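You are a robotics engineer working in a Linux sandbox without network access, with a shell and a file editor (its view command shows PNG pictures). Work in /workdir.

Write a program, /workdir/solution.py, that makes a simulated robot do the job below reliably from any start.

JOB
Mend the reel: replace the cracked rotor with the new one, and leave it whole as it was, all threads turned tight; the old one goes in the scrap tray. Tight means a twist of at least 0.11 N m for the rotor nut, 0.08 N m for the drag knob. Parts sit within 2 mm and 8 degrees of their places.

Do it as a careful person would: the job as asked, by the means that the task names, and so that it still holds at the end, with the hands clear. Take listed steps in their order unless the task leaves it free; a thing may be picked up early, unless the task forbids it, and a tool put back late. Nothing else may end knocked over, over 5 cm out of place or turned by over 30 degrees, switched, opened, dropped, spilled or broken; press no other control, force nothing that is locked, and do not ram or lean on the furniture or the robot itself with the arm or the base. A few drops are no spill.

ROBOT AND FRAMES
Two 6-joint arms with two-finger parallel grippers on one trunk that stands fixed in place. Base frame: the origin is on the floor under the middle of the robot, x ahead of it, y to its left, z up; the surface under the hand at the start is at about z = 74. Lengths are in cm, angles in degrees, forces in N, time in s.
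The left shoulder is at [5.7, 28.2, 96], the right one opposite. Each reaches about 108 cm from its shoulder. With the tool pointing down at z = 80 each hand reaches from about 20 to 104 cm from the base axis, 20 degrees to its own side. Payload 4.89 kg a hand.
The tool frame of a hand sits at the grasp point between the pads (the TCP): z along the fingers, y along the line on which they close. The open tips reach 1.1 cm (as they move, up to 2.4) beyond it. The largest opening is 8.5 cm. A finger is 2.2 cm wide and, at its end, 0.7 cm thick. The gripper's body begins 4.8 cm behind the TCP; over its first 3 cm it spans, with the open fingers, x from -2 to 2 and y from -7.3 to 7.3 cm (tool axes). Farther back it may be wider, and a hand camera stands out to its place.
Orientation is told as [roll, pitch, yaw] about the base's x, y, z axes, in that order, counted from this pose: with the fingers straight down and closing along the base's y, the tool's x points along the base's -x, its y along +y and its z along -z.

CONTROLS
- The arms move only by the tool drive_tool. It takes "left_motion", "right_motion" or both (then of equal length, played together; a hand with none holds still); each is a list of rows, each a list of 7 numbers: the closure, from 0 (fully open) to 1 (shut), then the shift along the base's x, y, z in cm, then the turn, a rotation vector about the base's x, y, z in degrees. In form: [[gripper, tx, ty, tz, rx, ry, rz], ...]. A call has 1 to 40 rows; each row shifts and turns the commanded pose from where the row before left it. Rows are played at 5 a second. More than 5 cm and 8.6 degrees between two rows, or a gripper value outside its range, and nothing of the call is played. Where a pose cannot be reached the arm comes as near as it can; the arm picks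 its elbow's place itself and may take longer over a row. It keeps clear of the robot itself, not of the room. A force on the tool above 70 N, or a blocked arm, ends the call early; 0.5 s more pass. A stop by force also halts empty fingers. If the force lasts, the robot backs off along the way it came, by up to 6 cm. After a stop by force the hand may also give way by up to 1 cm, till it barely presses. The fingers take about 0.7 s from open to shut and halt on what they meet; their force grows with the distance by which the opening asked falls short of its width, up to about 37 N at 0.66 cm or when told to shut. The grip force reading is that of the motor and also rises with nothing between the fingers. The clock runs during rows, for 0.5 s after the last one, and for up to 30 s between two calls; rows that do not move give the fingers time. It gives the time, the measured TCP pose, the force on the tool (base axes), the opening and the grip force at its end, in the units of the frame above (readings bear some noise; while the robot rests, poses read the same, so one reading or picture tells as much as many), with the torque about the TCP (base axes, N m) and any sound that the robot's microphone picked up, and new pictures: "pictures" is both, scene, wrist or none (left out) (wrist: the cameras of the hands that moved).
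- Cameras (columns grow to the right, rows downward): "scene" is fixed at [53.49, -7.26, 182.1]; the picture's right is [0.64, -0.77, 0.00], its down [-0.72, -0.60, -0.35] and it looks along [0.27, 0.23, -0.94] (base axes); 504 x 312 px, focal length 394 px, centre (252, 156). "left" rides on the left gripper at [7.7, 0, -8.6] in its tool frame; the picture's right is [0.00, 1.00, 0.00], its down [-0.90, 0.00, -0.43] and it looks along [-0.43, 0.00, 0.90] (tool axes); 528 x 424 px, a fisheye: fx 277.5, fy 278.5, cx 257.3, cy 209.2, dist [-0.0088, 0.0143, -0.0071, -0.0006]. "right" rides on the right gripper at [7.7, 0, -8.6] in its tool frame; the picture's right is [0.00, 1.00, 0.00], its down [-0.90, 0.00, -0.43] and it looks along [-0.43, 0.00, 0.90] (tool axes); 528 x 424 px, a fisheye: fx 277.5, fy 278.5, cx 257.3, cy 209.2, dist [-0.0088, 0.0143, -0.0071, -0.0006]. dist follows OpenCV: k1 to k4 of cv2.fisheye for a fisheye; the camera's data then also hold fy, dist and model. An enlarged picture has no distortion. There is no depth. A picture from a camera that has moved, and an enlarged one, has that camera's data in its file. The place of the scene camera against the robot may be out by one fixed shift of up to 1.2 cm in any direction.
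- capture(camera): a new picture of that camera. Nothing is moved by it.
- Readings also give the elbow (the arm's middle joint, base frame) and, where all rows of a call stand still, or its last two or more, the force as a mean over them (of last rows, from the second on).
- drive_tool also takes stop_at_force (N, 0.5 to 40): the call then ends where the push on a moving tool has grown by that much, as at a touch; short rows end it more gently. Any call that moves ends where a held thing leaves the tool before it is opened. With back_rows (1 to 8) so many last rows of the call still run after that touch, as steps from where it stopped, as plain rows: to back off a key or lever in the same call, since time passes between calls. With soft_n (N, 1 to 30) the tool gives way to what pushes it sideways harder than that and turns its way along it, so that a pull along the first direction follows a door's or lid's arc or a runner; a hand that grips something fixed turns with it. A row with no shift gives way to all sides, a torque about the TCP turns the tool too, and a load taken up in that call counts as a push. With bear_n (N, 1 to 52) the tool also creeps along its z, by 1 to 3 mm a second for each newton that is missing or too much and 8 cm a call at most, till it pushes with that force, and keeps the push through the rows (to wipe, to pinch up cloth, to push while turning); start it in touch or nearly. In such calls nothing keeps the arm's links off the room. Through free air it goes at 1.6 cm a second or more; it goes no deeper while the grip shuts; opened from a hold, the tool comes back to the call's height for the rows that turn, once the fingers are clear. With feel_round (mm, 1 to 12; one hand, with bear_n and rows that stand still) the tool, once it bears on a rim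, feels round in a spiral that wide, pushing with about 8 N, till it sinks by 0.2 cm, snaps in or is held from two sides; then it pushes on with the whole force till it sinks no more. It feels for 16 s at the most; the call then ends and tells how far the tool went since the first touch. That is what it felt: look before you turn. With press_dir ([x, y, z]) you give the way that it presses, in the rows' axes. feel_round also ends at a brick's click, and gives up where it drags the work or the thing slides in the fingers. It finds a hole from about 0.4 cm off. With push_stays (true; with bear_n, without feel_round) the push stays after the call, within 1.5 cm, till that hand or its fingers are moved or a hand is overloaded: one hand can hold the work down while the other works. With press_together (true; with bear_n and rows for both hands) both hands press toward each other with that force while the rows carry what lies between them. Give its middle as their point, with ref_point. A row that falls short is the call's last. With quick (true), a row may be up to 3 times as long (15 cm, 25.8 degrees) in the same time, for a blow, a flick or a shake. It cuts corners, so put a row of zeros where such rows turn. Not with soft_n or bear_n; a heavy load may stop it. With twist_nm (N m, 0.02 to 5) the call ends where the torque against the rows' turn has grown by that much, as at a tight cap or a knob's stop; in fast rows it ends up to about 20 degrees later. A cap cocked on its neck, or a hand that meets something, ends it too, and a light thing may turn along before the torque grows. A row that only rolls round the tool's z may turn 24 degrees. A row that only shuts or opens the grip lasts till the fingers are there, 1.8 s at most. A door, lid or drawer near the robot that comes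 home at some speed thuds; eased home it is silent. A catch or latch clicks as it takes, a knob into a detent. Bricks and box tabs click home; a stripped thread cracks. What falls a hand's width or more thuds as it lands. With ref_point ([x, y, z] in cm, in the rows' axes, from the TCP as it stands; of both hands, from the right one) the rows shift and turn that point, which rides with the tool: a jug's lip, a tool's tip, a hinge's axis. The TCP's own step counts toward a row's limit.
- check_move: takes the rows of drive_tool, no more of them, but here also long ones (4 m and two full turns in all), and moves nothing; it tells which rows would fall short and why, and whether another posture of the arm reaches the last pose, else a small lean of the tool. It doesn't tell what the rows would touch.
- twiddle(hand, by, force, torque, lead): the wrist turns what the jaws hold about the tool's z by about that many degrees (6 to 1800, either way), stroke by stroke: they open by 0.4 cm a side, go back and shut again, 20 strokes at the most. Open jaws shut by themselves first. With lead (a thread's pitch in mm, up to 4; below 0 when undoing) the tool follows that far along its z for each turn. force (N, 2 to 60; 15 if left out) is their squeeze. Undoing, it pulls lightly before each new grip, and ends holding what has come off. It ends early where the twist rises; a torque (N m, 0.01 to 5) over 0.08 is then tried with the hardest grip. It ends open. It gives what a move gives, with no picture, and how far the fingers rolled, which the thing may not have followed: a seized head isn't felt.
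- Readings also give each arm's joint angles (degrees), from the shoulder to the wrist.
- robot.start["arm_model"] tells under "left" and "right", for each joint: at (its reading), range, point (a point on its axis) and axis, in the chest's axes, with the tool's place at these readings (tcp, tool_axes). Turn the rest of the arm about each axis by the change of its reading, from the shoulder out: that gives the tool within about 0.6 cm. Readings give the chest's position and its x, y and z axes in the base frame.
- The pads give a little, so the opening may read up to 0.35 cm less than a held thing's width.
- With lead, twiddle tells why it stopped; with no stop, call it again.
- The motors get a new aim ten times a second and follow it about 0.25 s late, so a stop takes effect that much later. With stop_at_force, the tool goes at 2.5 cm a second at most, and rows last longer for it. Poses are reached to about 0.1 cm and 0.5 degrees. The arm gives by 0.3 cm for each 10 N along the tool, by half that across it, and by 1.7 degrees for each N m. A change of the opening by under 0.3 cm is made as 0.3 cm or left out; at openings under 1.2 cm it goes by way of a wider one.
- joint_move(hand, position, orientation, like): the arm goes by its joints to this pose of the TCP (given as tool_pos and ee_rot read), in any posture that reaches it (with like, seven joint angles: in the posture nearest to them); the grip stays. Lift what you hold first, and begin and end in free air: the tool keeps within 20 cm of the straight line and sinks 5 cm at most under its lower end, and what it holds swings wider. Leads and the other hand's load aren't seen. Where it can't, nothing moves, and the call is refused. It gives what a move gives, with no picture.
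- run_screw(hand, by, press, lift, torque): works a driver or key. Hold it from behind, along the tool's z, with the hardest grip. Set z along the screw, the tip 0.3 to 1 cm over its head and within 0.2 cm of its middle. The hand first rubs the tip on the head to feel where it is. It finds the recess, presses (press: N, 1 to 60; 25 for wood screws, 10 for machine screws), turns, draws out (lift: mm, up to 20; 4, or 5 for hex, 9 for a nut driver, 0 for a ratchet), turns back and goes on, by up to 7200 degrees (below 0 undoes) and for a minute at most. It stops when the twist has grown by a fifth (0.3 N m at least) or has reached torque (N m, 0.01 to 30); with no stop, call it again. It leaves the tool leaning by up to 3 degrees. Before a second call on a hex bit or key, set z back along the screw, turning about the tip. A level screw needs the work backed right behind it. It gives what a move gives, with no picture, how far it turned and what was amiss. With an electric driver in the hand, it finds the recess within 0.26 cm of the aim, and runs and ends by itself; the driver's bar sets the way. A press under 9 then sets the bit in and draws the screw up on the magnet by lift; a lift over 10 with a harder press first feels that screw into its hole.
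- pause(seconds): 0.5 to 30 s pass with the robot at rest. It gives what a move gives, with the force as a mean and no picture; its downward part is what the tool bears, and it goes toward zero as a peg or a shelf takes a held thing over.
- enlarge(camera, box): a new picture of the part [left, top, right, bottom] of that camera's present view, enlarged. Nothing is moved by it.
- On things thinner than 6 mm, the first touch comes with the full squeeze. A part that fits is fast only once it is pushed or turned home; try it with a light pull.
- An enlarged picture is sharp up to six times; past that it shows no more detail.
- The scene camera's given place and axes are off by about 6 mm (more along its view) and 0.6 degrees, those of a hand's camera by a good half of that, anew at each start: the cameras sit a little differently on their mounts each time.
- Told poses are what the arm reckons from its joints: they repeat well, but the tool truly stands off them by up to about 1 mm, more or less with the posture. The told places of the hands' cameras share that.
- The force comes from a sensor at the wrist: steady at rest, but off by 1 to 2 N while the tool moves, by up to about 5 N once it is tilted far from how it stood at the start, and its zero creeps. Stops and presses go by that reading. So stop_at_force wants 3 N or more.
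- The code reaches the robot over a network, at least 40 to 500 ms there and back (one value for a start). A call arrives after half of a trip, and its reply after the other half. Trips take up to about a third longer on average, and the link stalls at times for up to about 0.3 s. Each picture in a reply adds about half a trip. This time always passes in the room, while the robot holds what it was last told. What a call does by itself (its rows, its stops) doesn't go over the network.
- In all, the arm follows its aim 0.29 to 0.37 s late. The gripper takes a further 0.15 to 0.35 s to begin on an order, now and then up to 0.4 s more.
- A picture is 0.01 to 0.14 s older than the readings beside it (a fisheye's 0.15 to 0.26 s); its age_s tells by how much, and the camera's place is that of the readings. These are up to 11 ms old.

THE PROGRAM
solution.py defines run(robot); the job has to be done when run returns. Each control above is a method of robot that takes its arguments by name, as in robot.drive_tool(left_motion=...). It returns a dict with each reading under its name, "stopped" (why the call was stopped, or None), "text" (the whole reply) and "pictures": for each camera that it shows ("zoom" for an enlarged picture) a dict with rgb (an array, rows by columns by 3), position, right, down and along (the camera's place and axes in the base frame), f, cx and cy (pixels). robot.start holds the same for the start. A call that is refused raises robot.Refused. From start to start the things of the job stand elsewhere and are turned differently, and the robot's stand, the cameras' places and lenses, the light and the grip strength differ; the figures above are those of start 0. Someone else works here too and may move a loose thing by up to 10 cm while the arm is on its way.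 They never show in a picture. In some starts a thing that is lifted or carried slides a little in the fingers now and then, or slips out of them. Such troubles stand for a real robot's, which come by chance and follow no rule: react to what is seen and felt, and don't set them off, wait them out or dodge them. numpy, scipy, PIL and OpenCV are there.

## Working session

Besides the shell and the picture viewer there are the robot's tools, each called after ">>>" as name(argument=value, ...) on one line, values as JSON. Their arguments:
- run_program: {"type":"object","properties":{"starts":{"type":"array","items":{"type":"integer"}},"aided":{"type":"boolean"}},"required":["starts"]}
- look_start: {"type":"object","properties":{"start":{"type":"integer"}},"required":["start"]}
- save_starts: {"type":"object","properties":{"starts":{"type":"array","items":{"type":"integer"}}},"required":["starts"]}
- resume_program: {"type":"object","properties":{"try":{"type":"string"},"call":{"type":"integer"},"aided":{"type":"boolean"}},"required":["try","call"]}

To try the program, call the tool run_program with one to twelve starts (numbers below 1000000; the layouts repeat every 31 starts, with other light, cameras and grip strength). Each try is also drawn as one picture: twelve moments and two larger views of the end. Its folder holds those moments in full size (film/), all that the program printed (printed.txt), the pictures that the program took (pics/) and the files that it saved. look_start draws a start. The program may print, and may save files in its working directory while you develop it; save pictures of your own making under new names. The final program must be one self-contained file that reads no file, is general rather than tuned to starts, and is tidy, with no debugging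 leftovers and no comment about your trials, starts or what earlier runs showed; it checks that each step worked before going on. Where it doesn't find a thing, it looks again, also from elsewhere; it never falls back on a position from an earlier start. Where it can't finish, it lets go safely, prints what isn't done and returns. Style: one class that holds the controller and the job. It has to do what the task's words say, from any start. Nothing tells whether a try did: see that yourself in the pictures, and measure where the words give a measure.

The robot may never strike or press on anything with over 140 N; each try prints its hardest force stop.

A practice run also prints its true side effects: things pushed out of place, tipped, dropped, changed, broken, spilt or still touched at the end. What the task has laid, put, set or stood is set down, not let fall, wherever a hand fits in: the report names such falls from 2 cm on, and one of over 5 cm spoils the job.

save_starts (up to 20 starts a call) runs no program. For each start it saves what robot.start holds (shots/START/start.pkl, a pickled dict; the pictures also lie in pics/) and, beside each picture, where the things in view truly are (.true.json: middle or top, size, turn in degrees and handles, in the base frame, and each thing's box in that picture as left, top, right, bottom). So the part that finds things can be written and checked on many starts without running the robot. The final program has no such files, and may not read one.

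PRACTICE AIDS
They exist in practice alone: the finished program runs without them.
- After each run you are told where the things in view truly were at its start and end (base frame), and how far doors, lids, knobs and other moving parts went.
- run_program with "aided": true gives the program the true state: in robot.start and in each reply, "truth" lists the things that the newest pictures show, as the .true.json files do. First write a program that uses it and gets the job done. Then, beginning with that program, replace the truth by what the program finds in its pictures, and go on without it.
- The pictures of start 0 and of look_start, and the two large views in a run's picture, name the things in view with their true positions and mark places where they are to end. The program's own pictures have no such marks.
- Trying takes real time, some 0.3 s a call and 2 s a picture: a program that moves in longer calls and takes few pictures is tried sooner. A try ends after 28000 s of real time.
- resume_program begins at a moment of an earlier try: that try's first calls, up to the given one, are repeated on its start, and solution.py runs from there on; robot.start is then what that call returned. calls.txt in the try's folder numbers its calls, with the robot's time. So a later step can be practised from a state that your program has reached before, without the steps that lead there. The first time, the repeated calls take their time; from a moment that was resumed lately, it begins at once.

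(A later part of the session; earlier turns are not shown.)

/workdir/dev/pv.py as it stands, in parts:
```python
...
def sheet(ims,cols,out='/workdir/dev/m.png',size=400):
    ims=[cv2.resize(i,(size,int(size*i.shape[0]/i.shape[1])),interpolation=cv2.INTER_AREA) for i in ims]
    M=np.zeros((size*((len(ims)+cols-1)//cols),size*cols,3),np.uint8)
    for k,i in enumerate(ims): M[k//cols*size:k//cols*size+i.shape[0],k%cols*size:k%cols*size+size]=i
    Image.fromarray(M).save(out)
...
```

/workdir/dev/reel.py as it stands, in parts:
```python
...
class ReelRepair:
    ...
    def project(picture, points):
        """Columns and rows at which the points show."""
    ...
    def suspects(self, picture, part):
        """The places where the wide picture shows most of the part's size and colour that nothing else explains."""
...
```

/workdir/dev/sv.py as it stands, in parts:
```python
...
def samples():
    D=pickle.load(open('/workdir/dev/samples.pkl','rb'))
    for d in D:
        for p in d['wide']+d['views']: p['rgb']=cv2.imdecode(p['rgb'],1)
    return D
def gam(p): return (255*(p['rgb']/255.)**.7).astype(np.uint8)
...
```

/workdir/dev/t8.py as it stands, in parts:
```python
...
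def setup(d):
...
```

```bash
cd /workdir; sed -n 840,1300p dev/reel.py
```

```text
            return False
        above = part.place[2] + max(part.height + FINGERTIP + 0.8, 0 if part.on_reel else part.grip + 4.5)
        if not self.hover(part.place, above):
            return False
        unloaded = self.read("wrist_force")[2]
        if self.feel(part.place[2] + part.grip) or not self.move(opening=0.0, rest=1) or not self.grips(part.width):
            self.move(opening=part.opening)
            return False
        origin, axes = self.tool_frame()
        foot = None if part.on_reel else self.look(part, part.place, 0.6)
        offset = axes.T @ ((part.place if foot is None else foot) - origin)
        self.hold = SimpleNamespace(offset=offset, width=part.width, hang=part.grip, force=unloaded)
        if self.is_rotor(part):
            part.heading = self.bail_heading(self.held_foot(), part.heading, 14)
        self.hold.turn = part.heading - self.pose()[5]
        if part.on_reel and part.torque and not self.unscrew(part):
            raise RuntimeError(f"the {part.name} doesn't come off its thread")
        self.held = part
        clear = self.cruise_height(self.axis) if part.on_reel else self.pose()[2] + 1.0
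        if self.feel(clear, force=10) and self.holds():
            self.let_go(part)
            return False
        return self.holds()

    def let_go(self, part):
        """Opens the hand where it is and draws it up."""
        part.place = self.held_foot()
        part.heading = self.pose()[5] + self.hold.turn
        part.on_reel = self.distance(part.place, self.axis) < 1.0
        self.held = None
        self.move(opening=part.opening)
        self.move(z=self.cruise_height(part.place), rest=1)

    def set_down(self, part, xy, surface):
        """Lowers the held part till it stands on the surface; False if something else is in the way."""
        hang = self.pose()[2] - self.held_foot()[2]
        self.move(xy=xy, z=min(self.aim[self.hand][2], surface + hang + 7))
        if not self.holds():
            return False
        touched = self.feel(surface + hang - 0.8)
        if not self.holds() or not touched or self.held_foot()[2] > surface + 1.6:
            return False
        self.let_go(part)
        part.place[2] = surface
        return True

    def lay_aside(self, part, hands=None):
        """Sets the held part down on a free place that the hands can reach."""
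        for _ in range(3):
            xy = self.free_spot(part, hands or {self.hand, self.worker})
            yaw = 0.0 if self.is_rotor(part) else np.clip(self.aim[self.hand][5], -125, 125)
            if self.travel(xy, yaw) and self.set_down(part, xy, self.table):
                return True
            if not self.holds():
                return False
            self.bare[self.distance(GRID, xy) < 3] = False
        raise RuntimeError(f"there is no free place for the {part.name}")

    def scrap(self, part):
        """Stands the held rotor in the middle of the tray, and looks whether it is there."""
        for yaw in (0, 0, 60, -60, 0):
            heading = np.radians(yaw + self.hold.turn)
            xy = self.tray - 1.3 * np.array([np.cos(heading), np.sin(heading)])
            if self.spare_reach(self.hand, xy, self.cruise_height(xy)) < 0 or not self.travel(xy, yaw):
                return False
            middle = self.spot_tray(self.scan())
            if middle is not None:
                shift, self.tray = middle - self.tray, middle
                if np.linalg.norm(shift) < 1.5:
                    return self.set_down(part, xy + shift, self.table + TRAY_FLOOR) and self.in_tray(part)
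        if self.lay_aside(part):
            self.tray = self.search("scrap tray", self.spot_tray)
        return False

    def in_tray(self, part):
        self.move(z=self.aim[self.hand][2] + 3, opening=FULL_OPENING, rest=2)
        foot, middle = self.look(part, part.place, 1.5), self.spot_tray(self.scan())
        return foot is not None and middle is not None and self.distance(foot, middle) < 3.5

    def has_slid(self, part):
        """Whether the held part has moved in the fingers since it was gripped."""
        foot = self.look(part, self.held_foot(), 0.6)
        return foot is None or self.distance(foot, self.held_foot()) > 0.1

    def slide_on(self, part):
        """Lowers the held part over the shaft to its seat or to the start of its thread."""
        offset = self.held_foot() - self.pose()[:3]
        end = self.table + part.seat + (THREAD_LENGTH if part.torque else 0.0)
        if not self.hover(self.axis - offset[:2], self.table + SHAFT_TIP + 0.4 - part.mouth - offset[2]):
            return False
        self.hold.twist = self.read("moment")[2]
        for _ in range(4):
            self.feel(end - 0.5 - offset[2], force=5)
            if not self.holds():
                return False
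            if self.held_foot()[2] < end + 0.2:
                return True
            self.play(rest=5, bear_n=8, feel_round=3)
            self.aim[self.hand] = self.pose()
        self.feel(self.cruise_height(self.axis), force=15)
        return False

    def mount(self, part):
        """Puts the held part on the reel as it was, and looks whether it sits."""
        if not self.travel(self.axis, 125.0 if part.torque else self.wrapped(part.home - self.hold.turn)):
            return False
        if part.torque:
            self.plan_roll(WRIST_LIMIT - self.wrist())
        if not self.play(rest=1) or self.has_slid(part) or not self.slide_on(part):
            return False
        tight = not part.torque or self.screw_on(part)
        self.let_go(part)
        return tight and self.seated(part)

    def seated(self, part):
        if not self.find_on_shaft(part) or abs(part.place[2] - self.table - part.seat) > 0.4:
            return False
        if self.is_rotor(part):
            part.heading = self.bail_heading(part.place)
            return abs(self.wrapped(part.heading - part.home)) < 4
        return True

    # ---- Fallen parts ----

    def leaning_grips(self, part, foot, angles):
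        """Ways to grip the part as it lies, closing across its axis, the one that rights it best first.

        Each has the tool's pose, the width gripped, and the pitch and the TCP's height for setting it down.
        """
        turn = Rotation.from_euler("ZYZ", angles, degrees=True)
        points = foot + turn.apply(part.skin.points)
        tree, lying = KDTree(points), Rotation.from_euler("ZY", angles[:2], degrees=True)
        across, depth = (grid.ravel() for grid in np.meshgrid(np.arange(-1.2, 1.3, 0.15), np.arange(0, 2.1, 0.15)))
        ups = np.c_[-np.sin(np.radians(PITCHES)), np.zeros(len(PITCHES)), np.cos(np.radians(PITCHES))]
        ways = []
        for low, high, width in part.belts:
            balls = self.hand_balls(width + 0.4, width + 1.4)
            contact = foot + turn.apply((low + high) / 2 * UP)
            offsets = np.c_[across, np.zeros(len(across)), depth - self.fingertip(width)]
            for side, slant in ((side, slant) for side in range(0, 360, 15) for slant in range(-180, 180, 9)):
                attitude = lying * Rotation.from_euler("ZY", (side, slant), degrees=True)
                lean = np.degrees(np.arccos(np.clip(attitude.apply(UP)[2], -1, 1)))
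                if lean > PITCHES[-1] + 0.5 or abs(attitude.as_euler("xyz", degrees=True)[2]) > 140:
                    continue
                line = np.outer(np.linspace(low - high, high - low, 21) / 2, attitude.inv().apply(turn.apply(UP)))
                on_pad = ((np.abs(across[:, None] + line[:, 0]) < PAD_WIDTH / 2)
                          & (np.abs(depth[:, None] + line[:, 2] - PAD_LENGTH / 2) < PAD_LENGTH / 2))
                places, hand = contact - attitude.apply(offsets), attitude.apply(balls[:, :3])
                above = places[:, 2] + (hand[:, 2] - balls[:, 3]).min() - self.table
                usable = np.flatnonzero(((high - low) * on_pad.mean(axis=1) > min(0.38, 0.9 * (high - low))) & (above > 0.12))
                usable = usable[(tree.query(places[usable, None] + hand)[0] - balls[:, 3]).min(axis=1) > 0.12]
                if not len(usable):
                    continue
                hangs = -(offsets[usable] @ ups.T + (attitude.inv().apply(points - contact) @ ups.T).min(axis=0))
                drops = np.maximum((balls[:, 3:] - balls[:, :3] @ ups.T).max(axis=0) - hangs, 0)
                tilts = np.abs(self.wrapped(PITCHES - slant))
                poses = np.c_[places[usable], np.tile(attitude.as_euler("xyz", degrees=True), (len(usable), 1))]
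                room = self.clearance(part, poses, balls)
                edge = np.minimum(PAD_WIDTH / 2 - np.abs(across), depth)[usable]
                costs = (np.where(tilts < part.steady - 12, 0.03 * tilts, 5 + 0.06 * np.abs(tilts - 90))
                         + 0.01 * (lean + np.abs(PITCHES)) + np.where(drops < 1.2, 1.2 * drops, np.inf)
                         + (np.where(room > 0.1, np.maximum(1 - room, 0), np.inf) + 0.8 * np.maximum(0.6 - edge, 0)
                            + 4 * np.maximum(0.7 - (high - low) * on_pad[usable].mean(axis=1), 0))[:, None])
                which, pitch = np.unravel_index(costs.argmin(), costs.shape)
                if np.isfinite(costs.min()):
                    ways.append(SimpleNamespace(
                        cost=costs.min(), pose=poses[which], width=width, balls=balls, pitch=PITCHES[pitch],
                        height=self.table + hangs[which, pitch] + drops[which, pitch], slant=slant, belt=(low, high),
                        offset=offsets[usable[which]], hang=np.linalg.norm(points - poses[which, :3], axis=1).max()))
        return sorted(ways, key=lambda way: way.cost)

    def way_in(self, pose):
        """Poses that lead from the cruise height down beside the pose and along the fingers into it."""
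        start = self.backed(pose, 5)
        top = np.r_[start[:2], max(self.cruise_height(start), start[2] + 4), start[3:]]
        return [np.r_[top[:3], 0, 0, top[5]], top, start, pose]

    def way_is_clear(self, part, pose, balls, room):
        """Whether the hand can lean and go in to the pose, with room to spare."""
        poses = self.way_in(pose)
        passed = np.vstack([np.linspace(start, goal, 7) for start, goal in zip(poses, poses[1:])])
        return self.clearance(part, passed, balls).min() > room and self.reaches(poses)

    def back_out(self):
        """Draws the hand back along the fingers and up, and sets it straight."""
        level, top, start, _ = self.way_in(self.pose())
        done = self.creep(start, force=10) and self.move(z=top[2])
        if not done:
            self.creep(np.r_[self.pose()[:2], top[2:]], force=15)
        return self.move(xy=self.pose(), rest=1) and done

    def shift_fallen(self, part, foot, angles):
        """Takes the part with a leaning hand and sets it down in the open, nearer to upright; where, else None."""
        xy = self.free_spot(part, {self.hand, self.worker})
        for way in self.leaning_grips(part, foot, angles)[:60]:
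            if not self.way_is_clear(part, way.pose, way.balls, 0.1):
                continue
            for yaw in (90, -90, 60, -60, 120, -120, 30, -30):
                attitude = self.rotation([0, way.pitch, yaw])
                release = np.r_[xy - attitude.apply(way.offset)[:2], way.height, 0, way.pitch, yaw]
                if self.way_is_clear(part, release, way.balls, 1.0):
                    part.up = self.rotation([0, way.pitch - way.slant, yaw]).apply(UP)
                    middle = xy + (part.height / 2 - np.mean(way.belt)) * part.up[:2]
                    return middle if self.take_leaning(part, way) and self.set_down_leaning(release) else None
        raise RuntimeError(f"the {part.name} lies where the hand can't take it")

    def take_leaning(self, part, way):
        level, top, start, pose = self.way_in(way.pose)
        if not self.travel(level, level[5], level[2], opening=way.width + 1.4):
            return False
        if self.move(xy=top, lean=top[3:5], rest=1) and self.creep(start):
            self.creep(pose)
        if np.linalg.norm(self.pose()[:3] - pose[:3]) < 0.4:
            if self.move(opening=0.0, rest=1) and self.grips(way.width):
                self.held, self.hold = part, SimpleNamespace(width=way.width, hang=way.hang)
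            else:
                self.move(opening=way.width + 1.4)
        self.back_out()
        return self.holds()

    def set_down_leaning(self, pose):
        """Leans the held part as in the pose, lowers it till it or a finger touches the table, and lets go."""
        if not self.travel(pose, pose[5]) and not self.holds():
            return False
        if self.move(xy=pose, yaw=pose[5], lean=pose[3:5], turn=5.0) and self.move(z=pose[2] + 4):
            self.feel(pose[2] - 1.0)
        placed = self.holds()
        self.held = None
        self.move(opening=self.hold.width + 1.0, rest=3)
        self.back_out()
        return placed

    def stand_up(self, part):
        """Finds a lost part and sees to it that it stands upright, with room to grip it from above."""
        near = None
        for _ in range(TRIES):
            foot, angles = self.find(part, near)
            part.place, part.heading = foot, angles[0]
            if angles[1] == 0 and self.grasp_yaw(part) is not None:
                return
            near = self.shift_fallen(part, foot, angles)
            self.held = None
        raise RuntimeError(f"the {part.name} can't be stood up")

    # ---- Whole moves ----

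    def recover(self, part):
        """After a failed step: empties the hand and finds out where the part is."""
        if self.holds() and self.lay_aside(part):
            return
        near_reel = self.hand == self.worker and self.distance(self.pose(), self.axis) < 6
        self.held = None
        self.move(opening=part.opening)
        self.move(z=max(self.aim[self.hand][2], self.cruise_height(self.pose())))
        if not (near_reel and self.find_on_shaft(part)):
            self.stand_up(part)

    def hand_for(self, xy):
        """The working hand if it reaches the place well, else the one that reaches it better."""
        spare = {hand: self.spare_reach(hand, xy, self.cruise_height(xy) + 3) for hand in SIDES}
        return self.worker if spare[self.worker] > 1.5 else max(spare, key=spare.get)

    def transfer(self, part, deliver):
        """Takes the part and delivers it, by way of the table if that needs both hands."""
        for _ in range(TRIES):
            giver = self.hand_for(self.tray) if deliver == self.scrap else self.worker
            taker = giver if self.spare_reach(giver, part.place, self.cruise_height(part.place) + 3) > 1.5 else None
            self.use(self.worker if part.on_reel else taker or self.hand_for(part.place))
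            if self.take(part):
                if self.hand == giver and deliver(part):
                    return
                if self.hand != giver and self.lay_aside(part, SIDES):
                    continue
            self.recover(part)
            if deliver == self.lay_aside and not part.on_reel:
                return
        raise RuntimeError(f"the {part.name} could not be moved to its place")

    # ---- The job ----

    def survey(self):
        """Finds the reel, the new rotor and the tray, and measures the reel closely."""
        knob, spool = self.stack[:2]
        reel = SimpleNamespace(**REEL_TOP)
        self.use("left")
        foot = self.search("reel", lambda picture: self.spot(picture, reel, self.table + spool.seat))
        self.axis = foot[:2]
        self.new_rotor.place = self.search("new rotor", lambda picture: self.spot(picture, self.new_rotor, self.table))
        self.tray = self.search("scrap tray", self.spot_tray)
        self.worker = max(SIDES, key=lambda hand: self.spare_reach(hand, foot, foot[2]))
        self.use(self.worker)
        for _ in range(3):
            self.travel(foot, z=self.table + 26)
            seen = self.look(reel, foot, 2.5)
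            seen = None if seen is None else self.calibrate(reel, seen)
            if seen is not None:
                break
        else:
            raise RuntimeError("the reel can't be measured")
        self.axis = seen[:2]
        top = self.table + knob.seat + knob.height + FINGERTIP
        self.plan(z=top + 1.5)
        self.plan_roll(-self.aim[self.hand][5])
        self.move(xy=self.axis, opening=0.0, rest=3)
        if not self.feel(top - 1.5):
            raise RuntimeError("the drag knob can't be felt")
        error = self.pose()[2] - top
        self.table += error
        self.camera_error[self.hand][2] -= error
        self.move(z=top + error + 1.0)
        for part in (*self.stack, self.old_rotor):
            part.place, part.on_reel = np.r_[self.axis, self.table + part.seat], True
        self.note_heading()

    def note_heading(self):
        """Measures how the cracked rotor is turned; the new one is to sit the same way."""
        self.travel(self.axis, opening=FULL_OPENING)
        heading = self.bail_heading(self.old_rotor.place)
        self.old_rotor.heading = self.old_rotor.home = self.new_rotor.home = heading

    def steps(self):
        """The job's steps in their order, each with what it is called."""
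        yield "find the reel, the new rotor and the tray", self.survey, ()
        for part in self.stack:
            yield f"take off the {part.name}", self.transfer, (part, self.lay_aside)
            if part.name == "spool":
                yield "measure the cracked rotor", self.note_heading, ()
        yield "put the cracked rotor in the tray", self.transfer, (self.old_rotor, self.scrap)
        for part in (self.new_rotor, *reversed(self.stack)):
            yield f"fit the {part.name}", self.transfer, (part, self.mount)

    def withdraw(self):
        """Sets down whatever is still held and takes the hand out of the way."""
        self.rows, self.aim[self.hand] = [], self.pose()
        if self.holds():
            self.lay_aside(self.held)
        self.held = None
        self.move(opening=min(self.read("width") + 1.2, FULL_OPENING))
        self.park()

    def mend(self):
        steps = list(self.steps())
        try:
            while steps:
                _, action, arguments = steps[0]
                action(*arguments)
                steps.pop(0)
            print("The reel is mended, and the cracked rotor is in the scrap tray.")
        except (RuntimeError, self.robot.Refused) as trouble:
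            print(f"Stopped: {trouble}. Not done: {'; '.join(name for name, _, _ in steps)}.")
        try:
            self.withdraw()
        except (RuntimeError, self.robot.Refused) as trouble:
            print(f"The hand could not be withdrawn: {trouble}.")


def run(robot):
    ReelRepair(robot).mend()
```

```bash
cd /workdir/dev; for f in mk.sh wrap.py t8.py t2.py sv.py t6.py t7.py x3.py lg.sh tr.py pv.py; do echo "=== $f"; cat $f; done
```

```text
=== mk.sh
#!/bin/bash
# mk.sh clean | mk.sh dev [extra.py]
cd /workdir
if [ "$1" = clean ]; then cp dev/reel.py solution.py; else cat dev/reel.py dev/wrap.py $2 > solution.py; fi
python3 -m py_compile solution.py && echo built
=== wrap.py


# ======== dev logging ========
import time as _time, traceback as _tb, pickle as _pk
_LOG=open('log.txt','w',buffering=1)
def _f(v):
    if isinstance(v,SimpleNamespace): return getattr(v,'name','ns')
    if isinstance(v,dict): return 'pic' if 'rgb' in v else '{'+','.join(f'{k}={_f(x)}' for k,x in v.items())+'}'
    if isinstance(v,np.ndarray): return str(np.round(v,2).tolist()) if v.size<12 else 'arr'
    if isinstance(v,(float,np.floating)): return '%.2f'%v
    if isinstance(v,(tuple,list)): return '('+','.join(_f(x) for x in v)+')'
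    if isinstance(v,Rotation): return 'tilt%.0f'%np.degrees(np.arccos(v.apply(UP)[2]))
    if callable(v): return getattr(v,'__name__','fn')
    return str(v)
class _Proxy:
    def __init__(s,r): s.r=r; s.start=r.start; s.Refused=r.Refused; s.n=0; s.t=0; s.job=None; s.truth={}; s.depth=0; s.np=0
    def log(s,x): _LOG.write('%6.1f %s%s\n'%(s.t,' '*s.depth,x))
    def __getattr__(s,name):
        def call(**kw):
            s.n+=1; r=getattr(s.r,name)(**kw); s.t=r.get('t',s.t); j=s.job
            if name=='drive_tool':
                h=j.hand; rows=kw[h+'_motion']; o={k:v for k,v in kw.items() if not k.endswith('_motion')}
                e=np.array(r[h+'_tool_pos'])-j.aim[h][:3]
                extra=' | '.join(l for l in r['text'].split('\n') if l and not l.startswith(('left_','right_','chest','t:','left joints','right joints')))
                s.log(f"#{s.n} {h[0]} n{len(rows)} {o or ''} p{r[h+'_tool_pos']} e{_f(e)} r{r[h+'_ee_rot']} F{r[h+'_wrist_force']} Mz{r[h+'_moment'][2]} w{r[h+'_width']} g{r[h+'_grip_force']} {extra[:260]}")
            elif name=='check_move': s.log(f"#{s.n} check {r['text'][:150]}")
            else:
                s.np+=1
                if r.get('truth'):
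                    for t in r['truth']: s.truth[t['name']]=dict(t,at=s.t)
                s.log(f"#{s.n} {name} {kw.get('box','')} pic{s.np}")
            return r
        return call
def _trace(name,short=False):
    f=getattr(ReelRepair,name)
    def g(self,*a,**k):
        P=self.robot
        if not short: P.log(f'> {name} {_f(a)} {_f(k) if k else ""}'); P.depth+=1
        t0=_time.process_time()
        try: r=f(self,*a,**k)
        finally:
            if not short: P.depth-=1
        x=''
        if name in('fit','bail_heading'):
            nm=a[1].name if name=='fit' else None
            for n in ({'new rotor':['rotor'],'reel':['spool']}.get(nm,[nm]) if nm else ['rotor','cracked rotor']):
                t=P.truth.get(n)
                if t and t['at']==P.t:
                    c=np.array(t['centre'][:2]); b=np.radians(t['yaw']-90)
                    if 'rotor'==n or n=='cracked rotor': c=c-1.3*np.array([np.cos(b),np.sin(b)])
                    x+=f"  TRUE {n} {_f(c)} z{t['foot_top_z'][0]} hd{(t['yaw']-90)%360} tilt{t['tilt']}"
        if name=='examine':
            t=P.truth.get({'new rotor':'rotor'}.get(a[0].name,a[0].name)); x=t and f"TRUE {t['centre']} tilt{t['tilt']} yaw{t['yaw']} at{t['at']}"
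        if name=='take_leaning': x=_f({k:v for k,v in vars(a[1]).items() if k!='balls'})
        if name=='calibrate': x=_f(self.camera_error.get(self.hand))
        if name=='take' and hasattr(self,'hold'): x=_f(vars(self.hold))
        if name=='survey': x=f'table {self.table:.2f} axis {_f(self.axis)} tray {_f(self.tray)} worker {self.worker}'
        P.log(f'< {name} {_f(a) if short else ""} {_f(k) if k and short else ""} -> {_f(r)} {x}'+(' cpu%.1f'%(_time.process_time()-t0) if short else ''))
        return r
    setattr(ReelRepair,name,g)
for _n in 'survey search find find_on_shaft calibrate unscrew screw_on approach take set_down lay_aside scrap in_tray has_slid slide_on mount seated recover transfer withdraw spot stand_up examine shift_fallen take_leaning set_down_leaning back_out'.split():
    if hasattr(ReelRepair,_n): _trace(_n)
for _n in 'fit bail_heading spot_tray free_spot grasp_yaw suspects fit_lying upside_down reaches'.split():
    if hasattr(ReelRepair,_n): _trace(_n,True)
_cu,_sc=ReelRepair.close_up,ReelRepair.scan
def _keep(self,p):
    d=dict(p); d['rgb']=cv2.imencode('.jpg',p['rgb'],[1,96])[1]; d['truth']={k:v for k,v in self.robot.truth.items() if v['at']==self.robot.t}; d['pose']=self.pose(); d['held']=self.held and self.held.name
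    _PICS[self.robot.np]=d; return p
_PICS={}
ReelRepair.close_up=lambda self,*a:_keep(self,_cu(self,*a))
ReelRepair.scan=lambda self:_keep(self,_sc(self))
def run(robot):
    P=_Proxy(robot); job=ReelRepair(P); P.job=job
    try: MAIN(job)
    except Exception: print(_tb.format_exc()[-1200:]); P.log(_tb.format_exc())
    _pk.dump(_PICS,open('pics.pkl','wb'))
    print('sim time',P.t,'calls',P.n)
def MAIN(job): job.mend()
=== t8.py
from sv import *
import re
def setup(d):
    L=open(f"/workdir/runs/{d['run'].split('/')[-1]}/log.txt").read(); m=re.search(r'axis (\[.*?\]) tray (\[.*?\]) worker (\w+)',L)
    j.axis=np.array(eval(m[1])); j.tray=np.array(eval(m[2])); j.worker=j.hand=m[3]; j.old_rotor.home=180.
    T={}
    for w in d['wide']: T.update(w['truth'])
    for p in j.parts:
        t=T.get({'new rotor':'rotor'}.get(p.name,p.name)); p.place=None; p.on_reel=False
        if t and p.name!=d['name']:
            c=np.array(t['centre'][:2])
            if j.is_rotor(p) and t['tilt']<5: b=np.radians(t['yaw']-90); c=c-1.3*np.array([np.cos(b),np.sin(b)])
            p.place=np.r_[c,t['foot_top_z'][0]]; p.on_reel=p.place[2]>80
if __name__=='__main__':
  import inspect,textwrap
  src=textwrap.dedent(inspect.getsource(ReelRepair.suspects)).replace("places.append(GRID.reshape(-1, 2)[evidence.argmax()])","places.append(np.r_[GRID.reshape(-1, 2)[evidence.argmax()],evidence.max()])")
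  exec(src,reel.__dict__)
  for i,d in enumerate(samples()):
    setup(d); c=d['truth']['centre']; out=[]
    for w in d['wide']:
        seen=j.colours(w,75)['seen'][j.distance(GRID,c)<.3].any()
        out.append(('seen ' if seen else 'UNSEEN ')+' '.join(('*%.1f:%.2f'%(j.distance(q,c),q[2]) if j.distance(q,c)<PT[d['name']].radius+.5 else '(%.0f,%.0f):%.2f'%tuple(q)) for q in reel.suspects(j,w,PT[d['name']])))
    print(i,d['name'][-5:],' | '.join(out))
=== t2.py
import sys; sys.path.insert(0,'/workdir/dev')
from pv import *; import reel; from reel import *
class Fake:
    def __init__(s,n=0): s.start=pickle.load(open(f'/workdir/shots/{n}/start.pkl','rb'))
j=ReelRepair(Fake()); PT={p.name:p for p in j.parts}
def draw(pic,P,col=(0,255,255),im=None):
    im=(255*(pic['rgb']/255.)**.75).astype(np.uint8) if im is None else im
    for u,v in j.project(pic,P): cv2.circle(im,(int(u*16),int(v*16)),22,col,-1,cv2.LINE_AA,4)
    return im
if __name__=='__main__':
  P=load('011_start1'); ims=[]
  for n,name in ((21,'spool spacer'),(24,'click wheel'),(27,'rotor nut'),(77,'new rotor')):
    p=PT[name]; g=np.array([82.02,14.96,74.03+p.seat]); pic=P[n]
    f,s=j.fit(pic,p,g,0.12); ray=f-pic['position']; print(n,np.round(f-g,2),s)
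    for blur in (.07,.035,.02):
        print('  ',blur,[round(float(j.match(pic,(f+j.rim_points([r],ray)[0])[None],j.rim_points([r],ray)[1],blur)[0]),2) for r in p.rims])
    ims.append(draw(pic,f+j.rim_points(p.rims,ray)[0]))
  sheet(ims,2,size=528)
=== sv.py
from t2 import *
def samples():
    D=pickle.load(open('/workdir/dev/samples.pkl','rb'))
    for d in D:
        for p in d['wide']+d['views']: p['rgb']=cv2.imdecode(p['rgb'],1)
    return D
def gam(p): return (255*(p['rgb']/255.)**.7).astype(np.uint8)
if __name__=='__main__':
    D=samples(); ims=[]
    for i in map(int,sys.argv[2].split(',')):
        for k in map(int,sys.argv[1].split(',')):
            im=gam(D[i]['views'][k]); cv2.putText(im,f"{i} {D[i]['truth'] and D[i]['truth']['tilt']}",(5,40),0,1.3,(0,255,255),3); ims.append(im)
    sheet(ims,int(sys.argv[3]),size=int(sys.argv[4]))
=== t6.py
from sv import *
import time
D=samples(); rng=np.random.default_rng(int(sys.argv[1])); j.axis=None; res={}; out=[]
for i,d in enumerate(D):
    t=d['truth']; t0=time.time(); pics=[d['views'][k] for k in (0,3,4)]; p=PT[d['name']]; j.colours(d['wide'][1],74)
    f,R,s=j.fit_lying(pics,p,np.array(t['centre'][:2])+rng.uniform(-1,1,2)*(.3+.2*p.radius)); res[i]=(f,R)
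    c=f+R.apply(p.height/2*UP+(1.3*np.array([1,0,0]) if 'rotor' in p.name and 'nut' not in p.name else 0)); a=R.as_euler('ZYZ',degrees=True)
    out.append('%d %s %.0f/%.0f s%.2f e%.2f'%(i,d['name'][-5:],a[1],t['tilt'],s,np.linalg.norm(c-t['centre'])))
print(' | '.join(out),time.time()-t0); pickle.dump(res,open('/workdir/dev/poses.pkl','wb'))
=== t7.py
from sv import *
def show(pic,p,f,R):
    sk=p.skin; v=R.inv().apply(pic['position']-f); v/=np.linalg.norm(v); fa=sk.normals@v
    k=np.where(sk.smooth,abs(fa[0])<.13,fa.max(0)>0); return draw(pic,f+R.apply(sk.points[k]))
if __name__=='__main__':
    D=samples(); res=pickle.load(open('poses.pkl','rb'))
    sheet([show(D[i]['views'][k],PT[D[i]['name']],*res[i]) for i in (33,11) for k in range(6)],6,size=280)
=== x3.py
def _truth(job,part):
    t=job.robot.truth.get({'new rotor':'rotor'}.get(part.name,part.name))
    return t if t and t['at']==job.robot.t else None
def _views(job,part):
    job.held=None
    job.move(z=max(job.aim[job.hand][2], job.table + 22), opening=FULL_OPENING, rest=2); job.scan(); first=job.robot.np
    t=_truth(job,part); job.robot.log(f'LOST {part.name} {t}')
    part.on_reel=False; part.place=None
    if not t: return
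    c=np.array(t['centre']); part.place=np.r_[c[:2],job.table]
    if t['tilt']<10 or job.spare_reach(job.hand,c,job.table+20)<0: return
    for yaw,back in ((0,0),(0,7),(120,7),(120,0),(-120,0),(-120,7)):
        xy=c[:2]-back*np.array([np.cos(np.radians(yaw)),np.sin(np.radians(yaw))])
        job.plan(xy,max(job.cruise_height(xy),job.cruise_height(c))); job.plan_roll(yaw-job.aim[job.hand][5]); job.play(rest=2)
        if (yaw,back)==(0,0): job.scan()
        job.close_up(c,part.radius+1.5)
    job.robot.log(f'SAMPLE {part.name}|{first}|{job.robot.np}|{_truth(job,part)}')
def MAIN(job):
    rng=np.random.default_rng(int(abs(job.robot.start['left_tool_pos'][0])*1000))
    job.survey()
    for part in (*job.stack,job.old_rotor,job.new_rotor):
        try:
            if part.name=='spool spacer': job.note_heading()
            if not part.on_reel: job.use(job.hand_for(part.place))
            if job.take(part):
                xy=job.free_spot(part,{job.hand}); th=rng.uniform(60,95)
                z=job.table+max(10*np.sin(np.radians(th+8))-24.2*np.cos(np.radians(th+8))+9,9)
                if job.travel(xy,rng.uniform(-25,25),z=z):
                    job.plan(xy,z,pitch=-th); 
                    if job.play():
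                        job.plan(xy,pitch=-th-8,opening=FULL_OPENING,turn=3); job.play(rest=3)
                    job.held=None
                    job.move(xy=xy,z=job.table+24)
            _views(job,part)
        except Exception: job.robot.log(_tb.format_exc()); job.rows=[]
=== lg.sh
#!/bin/bash
# lg.sh run t0 t1 [all]
awk -v a=$2 -v b=$3 '$1>=a && $1<=b' /workdir/runs/$1/log.txt | grep -v -E "enlarge|capture|grasp_yaw|sight_held" | { if [ -z "$4" ]; then grep -E -v "^ *[0-9.]+ +#[0-9]+ [lr] n.* g[0-9.]+ $"; else cat; fi; } | sed -E -e 's/: the force on the tool changed.*/ FORCE/' -e 's/: the held thing left.*/ LEFT/' -e 's/: the torque grew.*/ TWIST/' -e 's/TRUE/T/g' -e "s/\{'stop_at_force': ([0-9.]+)\}/sf\1/" -e 's/ cpu[0-9.]+//' -e 's/, /,/g' -e 's/ +/ /g' -e 's/stopped in row/stop/' -e 's/\((left|right) hand\)//' -e 's/\(pic,/(/' | cut -c1-${W:-170}
=== tr.py
# tr.py run name... : changes of the true pose over the pictures
import sys,pickle,numpy as np
P=pickle.load(open(f'/workdir/runs/{sys.argv[1]}/pics.pkl','rb'))
for name in sys.argv[2:]:
    last=None
    for n,p in P.items():
        t=p['truth'].get(name)
        if t:
            v=np.r_[t['centre'],t['yaw'],t['tilt']]
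            if last is None or np.abs(v-last)[:3].max()>0.05 or np.abs(v-last)[3:].max()>0.9:
                print(name,n,'t%.0f'%t['at'],np.round(v,2).tolist()); last=v
=== pv.py
# pv.py run out cols n1 n2 ...
import sys,pickle,cv2,numpy as np
from PIL import Image
def load(run):
    P=pickle.load(open(f'/workdir/runs/{run}/pics.pkl','rb'))
    for p in P.values(): p['rgb']=cv2.imdecode(p['rgb'],1)
    return P
def sheet(ims,cols,out='/workdir/dev/m.png',size=400):
    ims=[cv2.resize(i,(size,int(size*i.shape[0]/i.shape[1])),interpolation=cv2.INTER_AREA) for i in ims]
    M=np.zeros((size*((len(ims)+cols-1)//cols),size*cols,3),np.uint8)
    for k,i in enumerate(ims): M[k//cols*size:k//cols*size+i.shape[0],k%cols*size:k%cols*size+size]=i
    Image.fromarray(M).save(out)
if __name__=='__main__':
    ims=[]; C={}
    for a in sys.argv[2:]:
        run,ns=a.split(':'); P=C.setdefault(run,load(run))
        for n in ns.split(','):
            im=(255*(P[int(n)]['rgb']/255.)**.75).astype(np.uint8); cv2.putText(im,n,(5,25),0,.9,(0,255,255),2); ims.append(im)
    sheet(ims,int(sys.argv[1]))
```

```bash
cd /workdir/dev; python3 -c "
from sv import *
D=samples()
ims=[]
for i,d in enumerate(D):
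    im=gam(d['views'][0]); cv2.putText(im,f\"{i} {d['truth']['tilt']:.0f}\",(5,50),0,1.6,(0,255,255),3); ims.append(im)
sheet(ims,9,size=170)
"; python3 t8.py
```

```text
0 spool seen *1.5:0.92 (68,12):0.50 (65,22):0.09 | seen *0.9:0.79 (69,13):0.33 (66,21):0.09
1  knob UNSEEN (46,49):0.45 (56,58):0.40 (52,55):0.40 | seen *0.4:0.67 (57,42):0.09
2 spool seen *1.3:0.59 (48,48):0.45 (64,17):0.42 | seen *1.5:0.72 (70,50):0.50 (64,16):0.46
3  knob seen *0.3:1.24 (86,30):0.39 (70,-9):0.37 | seen *0.3:1.26 (62,51):0.40 (64,55):0.21
4 spool seen *0.7:0.55 (70,-9):0.43 (81,48):0.41 | seen *1.9:0.63 (85,46):0.50 (82,-12):0.32
5 wheel seen (59,55):1.32 *0.3:1.29 (56,52):1.22 | seen (80,51):1.34 *0.3:1.32 (80,48):1.28
6 r nut seen *0.1:1.16 (78,51):0.41 (71,48):0.36 | seen *0.1:1.11 (66,29):0.35 (66,18):0.22
7 rotor seen *0.6:0.48 (74,5):0.48 (67,3):0.25 | seen *0.8:0.58 (61,58):0.35 (57,52):0.13
8 pacer seen *0.2:1.30 (50,24):0.41 (50,18):0.35 | seen *0.2:1.37 (50,-3):0.11
9  knob seen *0.4:1.27 | seen *0.3:1.25
10 spool seen *1.3:0.50 (75,-31):0.44 (53,12):0.18 | seen *2.4:0.68 *2.5:0.34 (75,-31):0.31
11 pacer UNSEEN (88,-33):1.25 (74,-30):1.18 (75,-32):1.17 | seen (74,-17):0.49 (87,-30):0.39 (74,-25):0.37
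12 wheel seen *0.4:1.00 (74,8):0.67 (52,12):0.63 | seen *0.4:0.99 (51,12):0.56 (75,-33):0.46
13 r nut UNSEEN (64,6):0.18 (52,10):0.17 | seen *0.1:1.15 (86,-33):0.35 (73,7):0.34
14 rotor seen *0.8:0.57 (63,3):0.10 | seen *1.0:0.61 (52,6):0.08
15 rotor seen *1.1:0.58 (76,8):0.48 (72,1):0.22 | seen *1.6:0.76 (72,3):0.48 (76,9):0.18
16 spool seen *1.6:0.61 (68,4):0.26 (72,31):0.15 | seen *1.6:0.63 (78,-16):0.34 (68,4):0.25
17 pacer seen *0.0:1.42 (77,-16):1.22 (80,-15):0.78 | seen *0.0:1.38 (78,-16):1.28 (77,-18):0.98
18 wheel seen *0.4:0.85 (68,3):0.53 (54,23):0.45 | seen *0.4:0.99 (68,4):0.65 (54,23):0.45
19  knob seen *0.7:0.82 (72,26):0.43 (40,39):0.37 | seen *0.7:0.95
20 spool seen *0.5:0.74 (82,4):0.27 (73,9):0.22 | seen *0.9:0.74 (73,8):0.38 (72,-3):0.22
21 wheel seen (40,-14):1.28 (38,14):1.24 (39,10):1.21 | seen *0.1:1.27 (72,8):1.24 (68,3):0.60
22  knob UNSEEN (72,38):0.41 (70,-10):0.32 (68,-24):0.27 | seen *0.5:1.28
23 spool seen *1.3:0.86 (68,8):0.42 (67,-21):0.29 | seen *0.5:0.78 (69,10):0.26 (70,-10):0.23
24 pacer seen (70,-11):1.21 (68,-24):1.15 (67,-22):1.05 | seen *0.2:1.40 (44,16):0.49 (45,37):0.41
25 r nut seen *0.1:1.19 (64,12):0.92 (62,8):0.58 | seen *0.2:1.11 (63,12):0.66 (70,-11):0.42
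26 rotor seen *0.9:0.68 (61,10):0.21 (61,1):0.10 | seen *1.2:0.74 (60,10):0.12 (61,2):0.10
27 rotor UNSEEN (68,10):0.36 *3.2:0.33 (62,7):0.21 | seen *0.8:0.54 (68,8):0.39 (77,10):0.24
28  knob seen *0.4:1.34 (64,23):0.43 (77,8):0.33 | seen *0.2:1.35 (65,25):0.41 (62,22):0.24
29 pacer seen *0.2:1.41 (65,28):0.13 (74,7):0.12 | seen *0.2:1.43 (62,20):0.12 (65,26):0.12
30 r nut seen *0.4:1.13 (70,5):0.39 (72,10):0.38 | seen *0.4:1.14 (75,8):0.38 (72,10):0.37
31 rotor seen *1.5:0.58 | seen *1.3:0.62 (56,-3):0.09
32 rotor seen *5.3:0.71 *2.8:0.27 (56,-3):0.22 | seen *2.0:0.69 (76,6):0.48 (69,-28):0.26
33  knob seen *0.2:0.74 (75,41):0.37 (76,-28):0.34 | seen *0.3:0.62 (78,44):0.40 (75,41):0.36
34 spool seen *2.5:0.70 *2.4:0.37 (77,42):0.12 | seen *2.1:0.77 (76,-29):0.51 *2.7:0.34
35 pacer seen *0.2:1.36 (75,-29):1.19 (77,-32):1.14 | seen *0.2:1.41 (63,4):0.13 (63,2):0.10
36 rotor UNSEEN (62,2):0.33 (69,4):0.25 | seen *1.3:0.61 (62,4):0.35 (83,11):0.31
37  knob seen *0.3:1.21 (66,-25):0.44 (69,1):0.39 | seen *0.6:1.10
38 spool seen *1.0:0.76 (65,-22):0.51 (60,6):0.34 | seen *1.1:0.82 (60,5):0.45 (64,-22):0.39
39 r nut seen *0.3:1.20 (53,2):0.51 (54,6):0.48 | seen *0.3:1.15 (66,49):0.36 (64,-25):0.30
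40 rotor seen *1.2:0.60 (76,4):0.49 (54,5):0.30 | seen *1.6:0.71 (76,6):0.50 (80,13):0.29
41 rotor seen *1.1:0.58 (60,6):0.36 (53,-6):0.20 | seen *1.3:0.58 (60,5):0.42 (53,7):0.22
42 spool seen *2.8:0.58 *2.0:0.42 | seen *1.4:0.61 (80,58):0.47 (78,-11):0.35
```

View /workdir/dev/m.png

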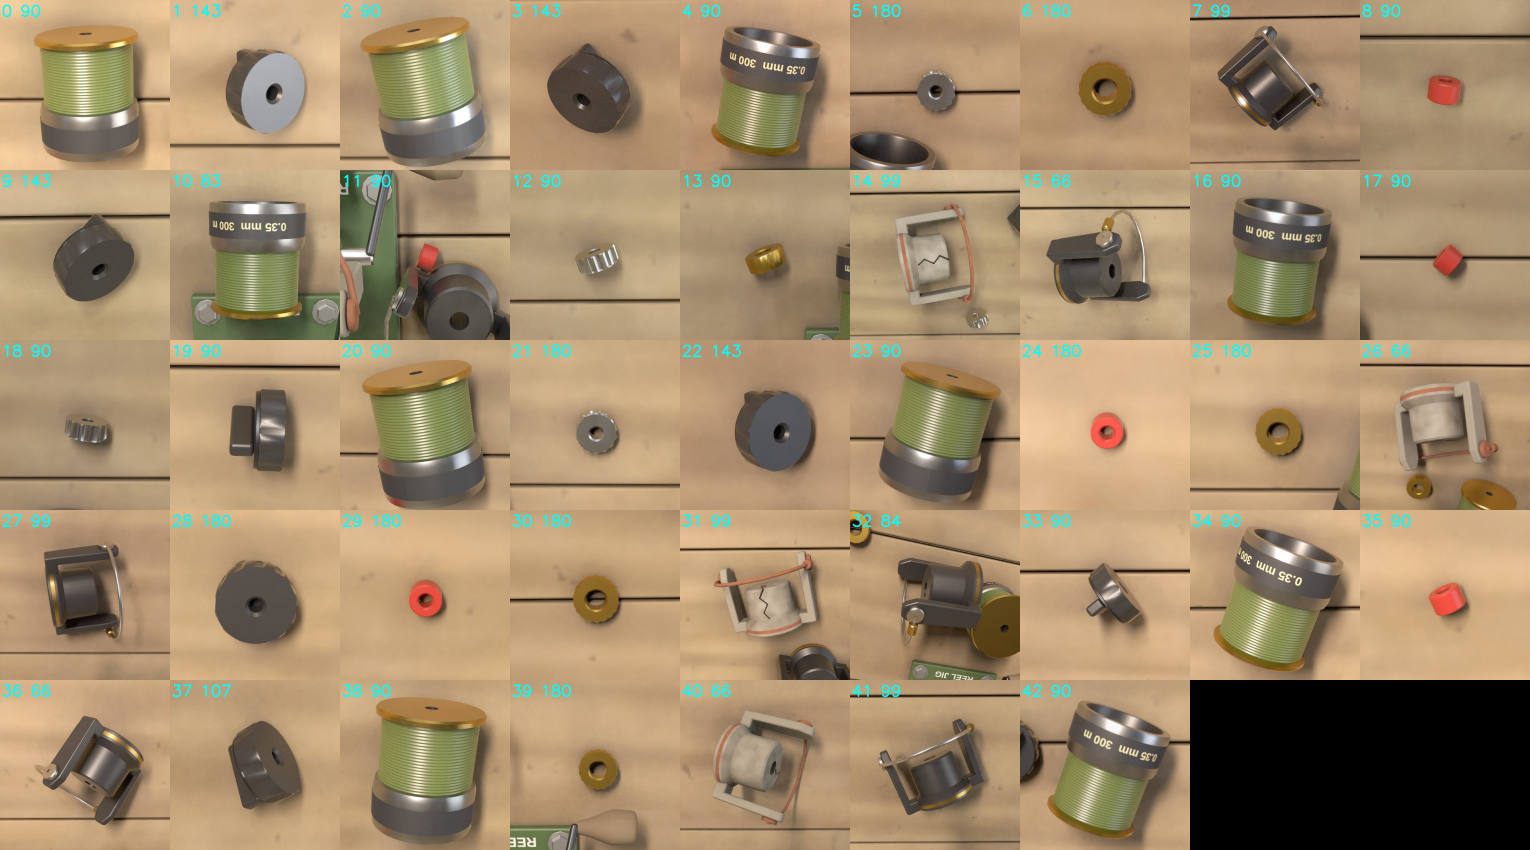

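```bash
cd /workdir/dev; python3 -c "
from t8 import *
D=samples()
ims=[]
for i,k in ((5,0),(11,1),(21,0),(21,1),(24,0),(17,1)):
    d=D[i]; setup(d); w=d['wide'][k]; im=gam(w)
    for q in j.suspects(w,PT[d['name']]):
        u,v=j.project(w,np.r_[q,75]); cv2.circle(im,(int(u),int(v)),12,(0,255,255),1)
    u,v=j.project(w,np.array(d['truth']['centre'])); cv2.circle(im,(int(u),int(v)),16,(255,0,255),1)
    print(i,d['truth']['centre'],j.tray,w['position'].round(1))
    ims.append(im)
sheet(ims,3,size=528)
"
```

```text
5 [66.0, 6.2, 74.4] [ 75.25 -17.5 ] [ 54.5   2.5 106.3]
11 [83.2, 11.9, 74.8] [ 80.75 -23.25] [ 75.3  11.9 106.7]
21 [67.9, 15.8, 74.4] [81. -5.] [ 52.5  22.4 106.8]
21 [67.9, 15.8, 74.4] [81. -5.] [ 60.   15.4 102.7]
24 [39.6, 6.4, 74.5] [ 75.25 -18.75] [ 47.9   9.3 107.1]
17 [66.2, 12.5, 74.8] [ 85.5  -22.75] [ 58.7  12.5 103.5]
```

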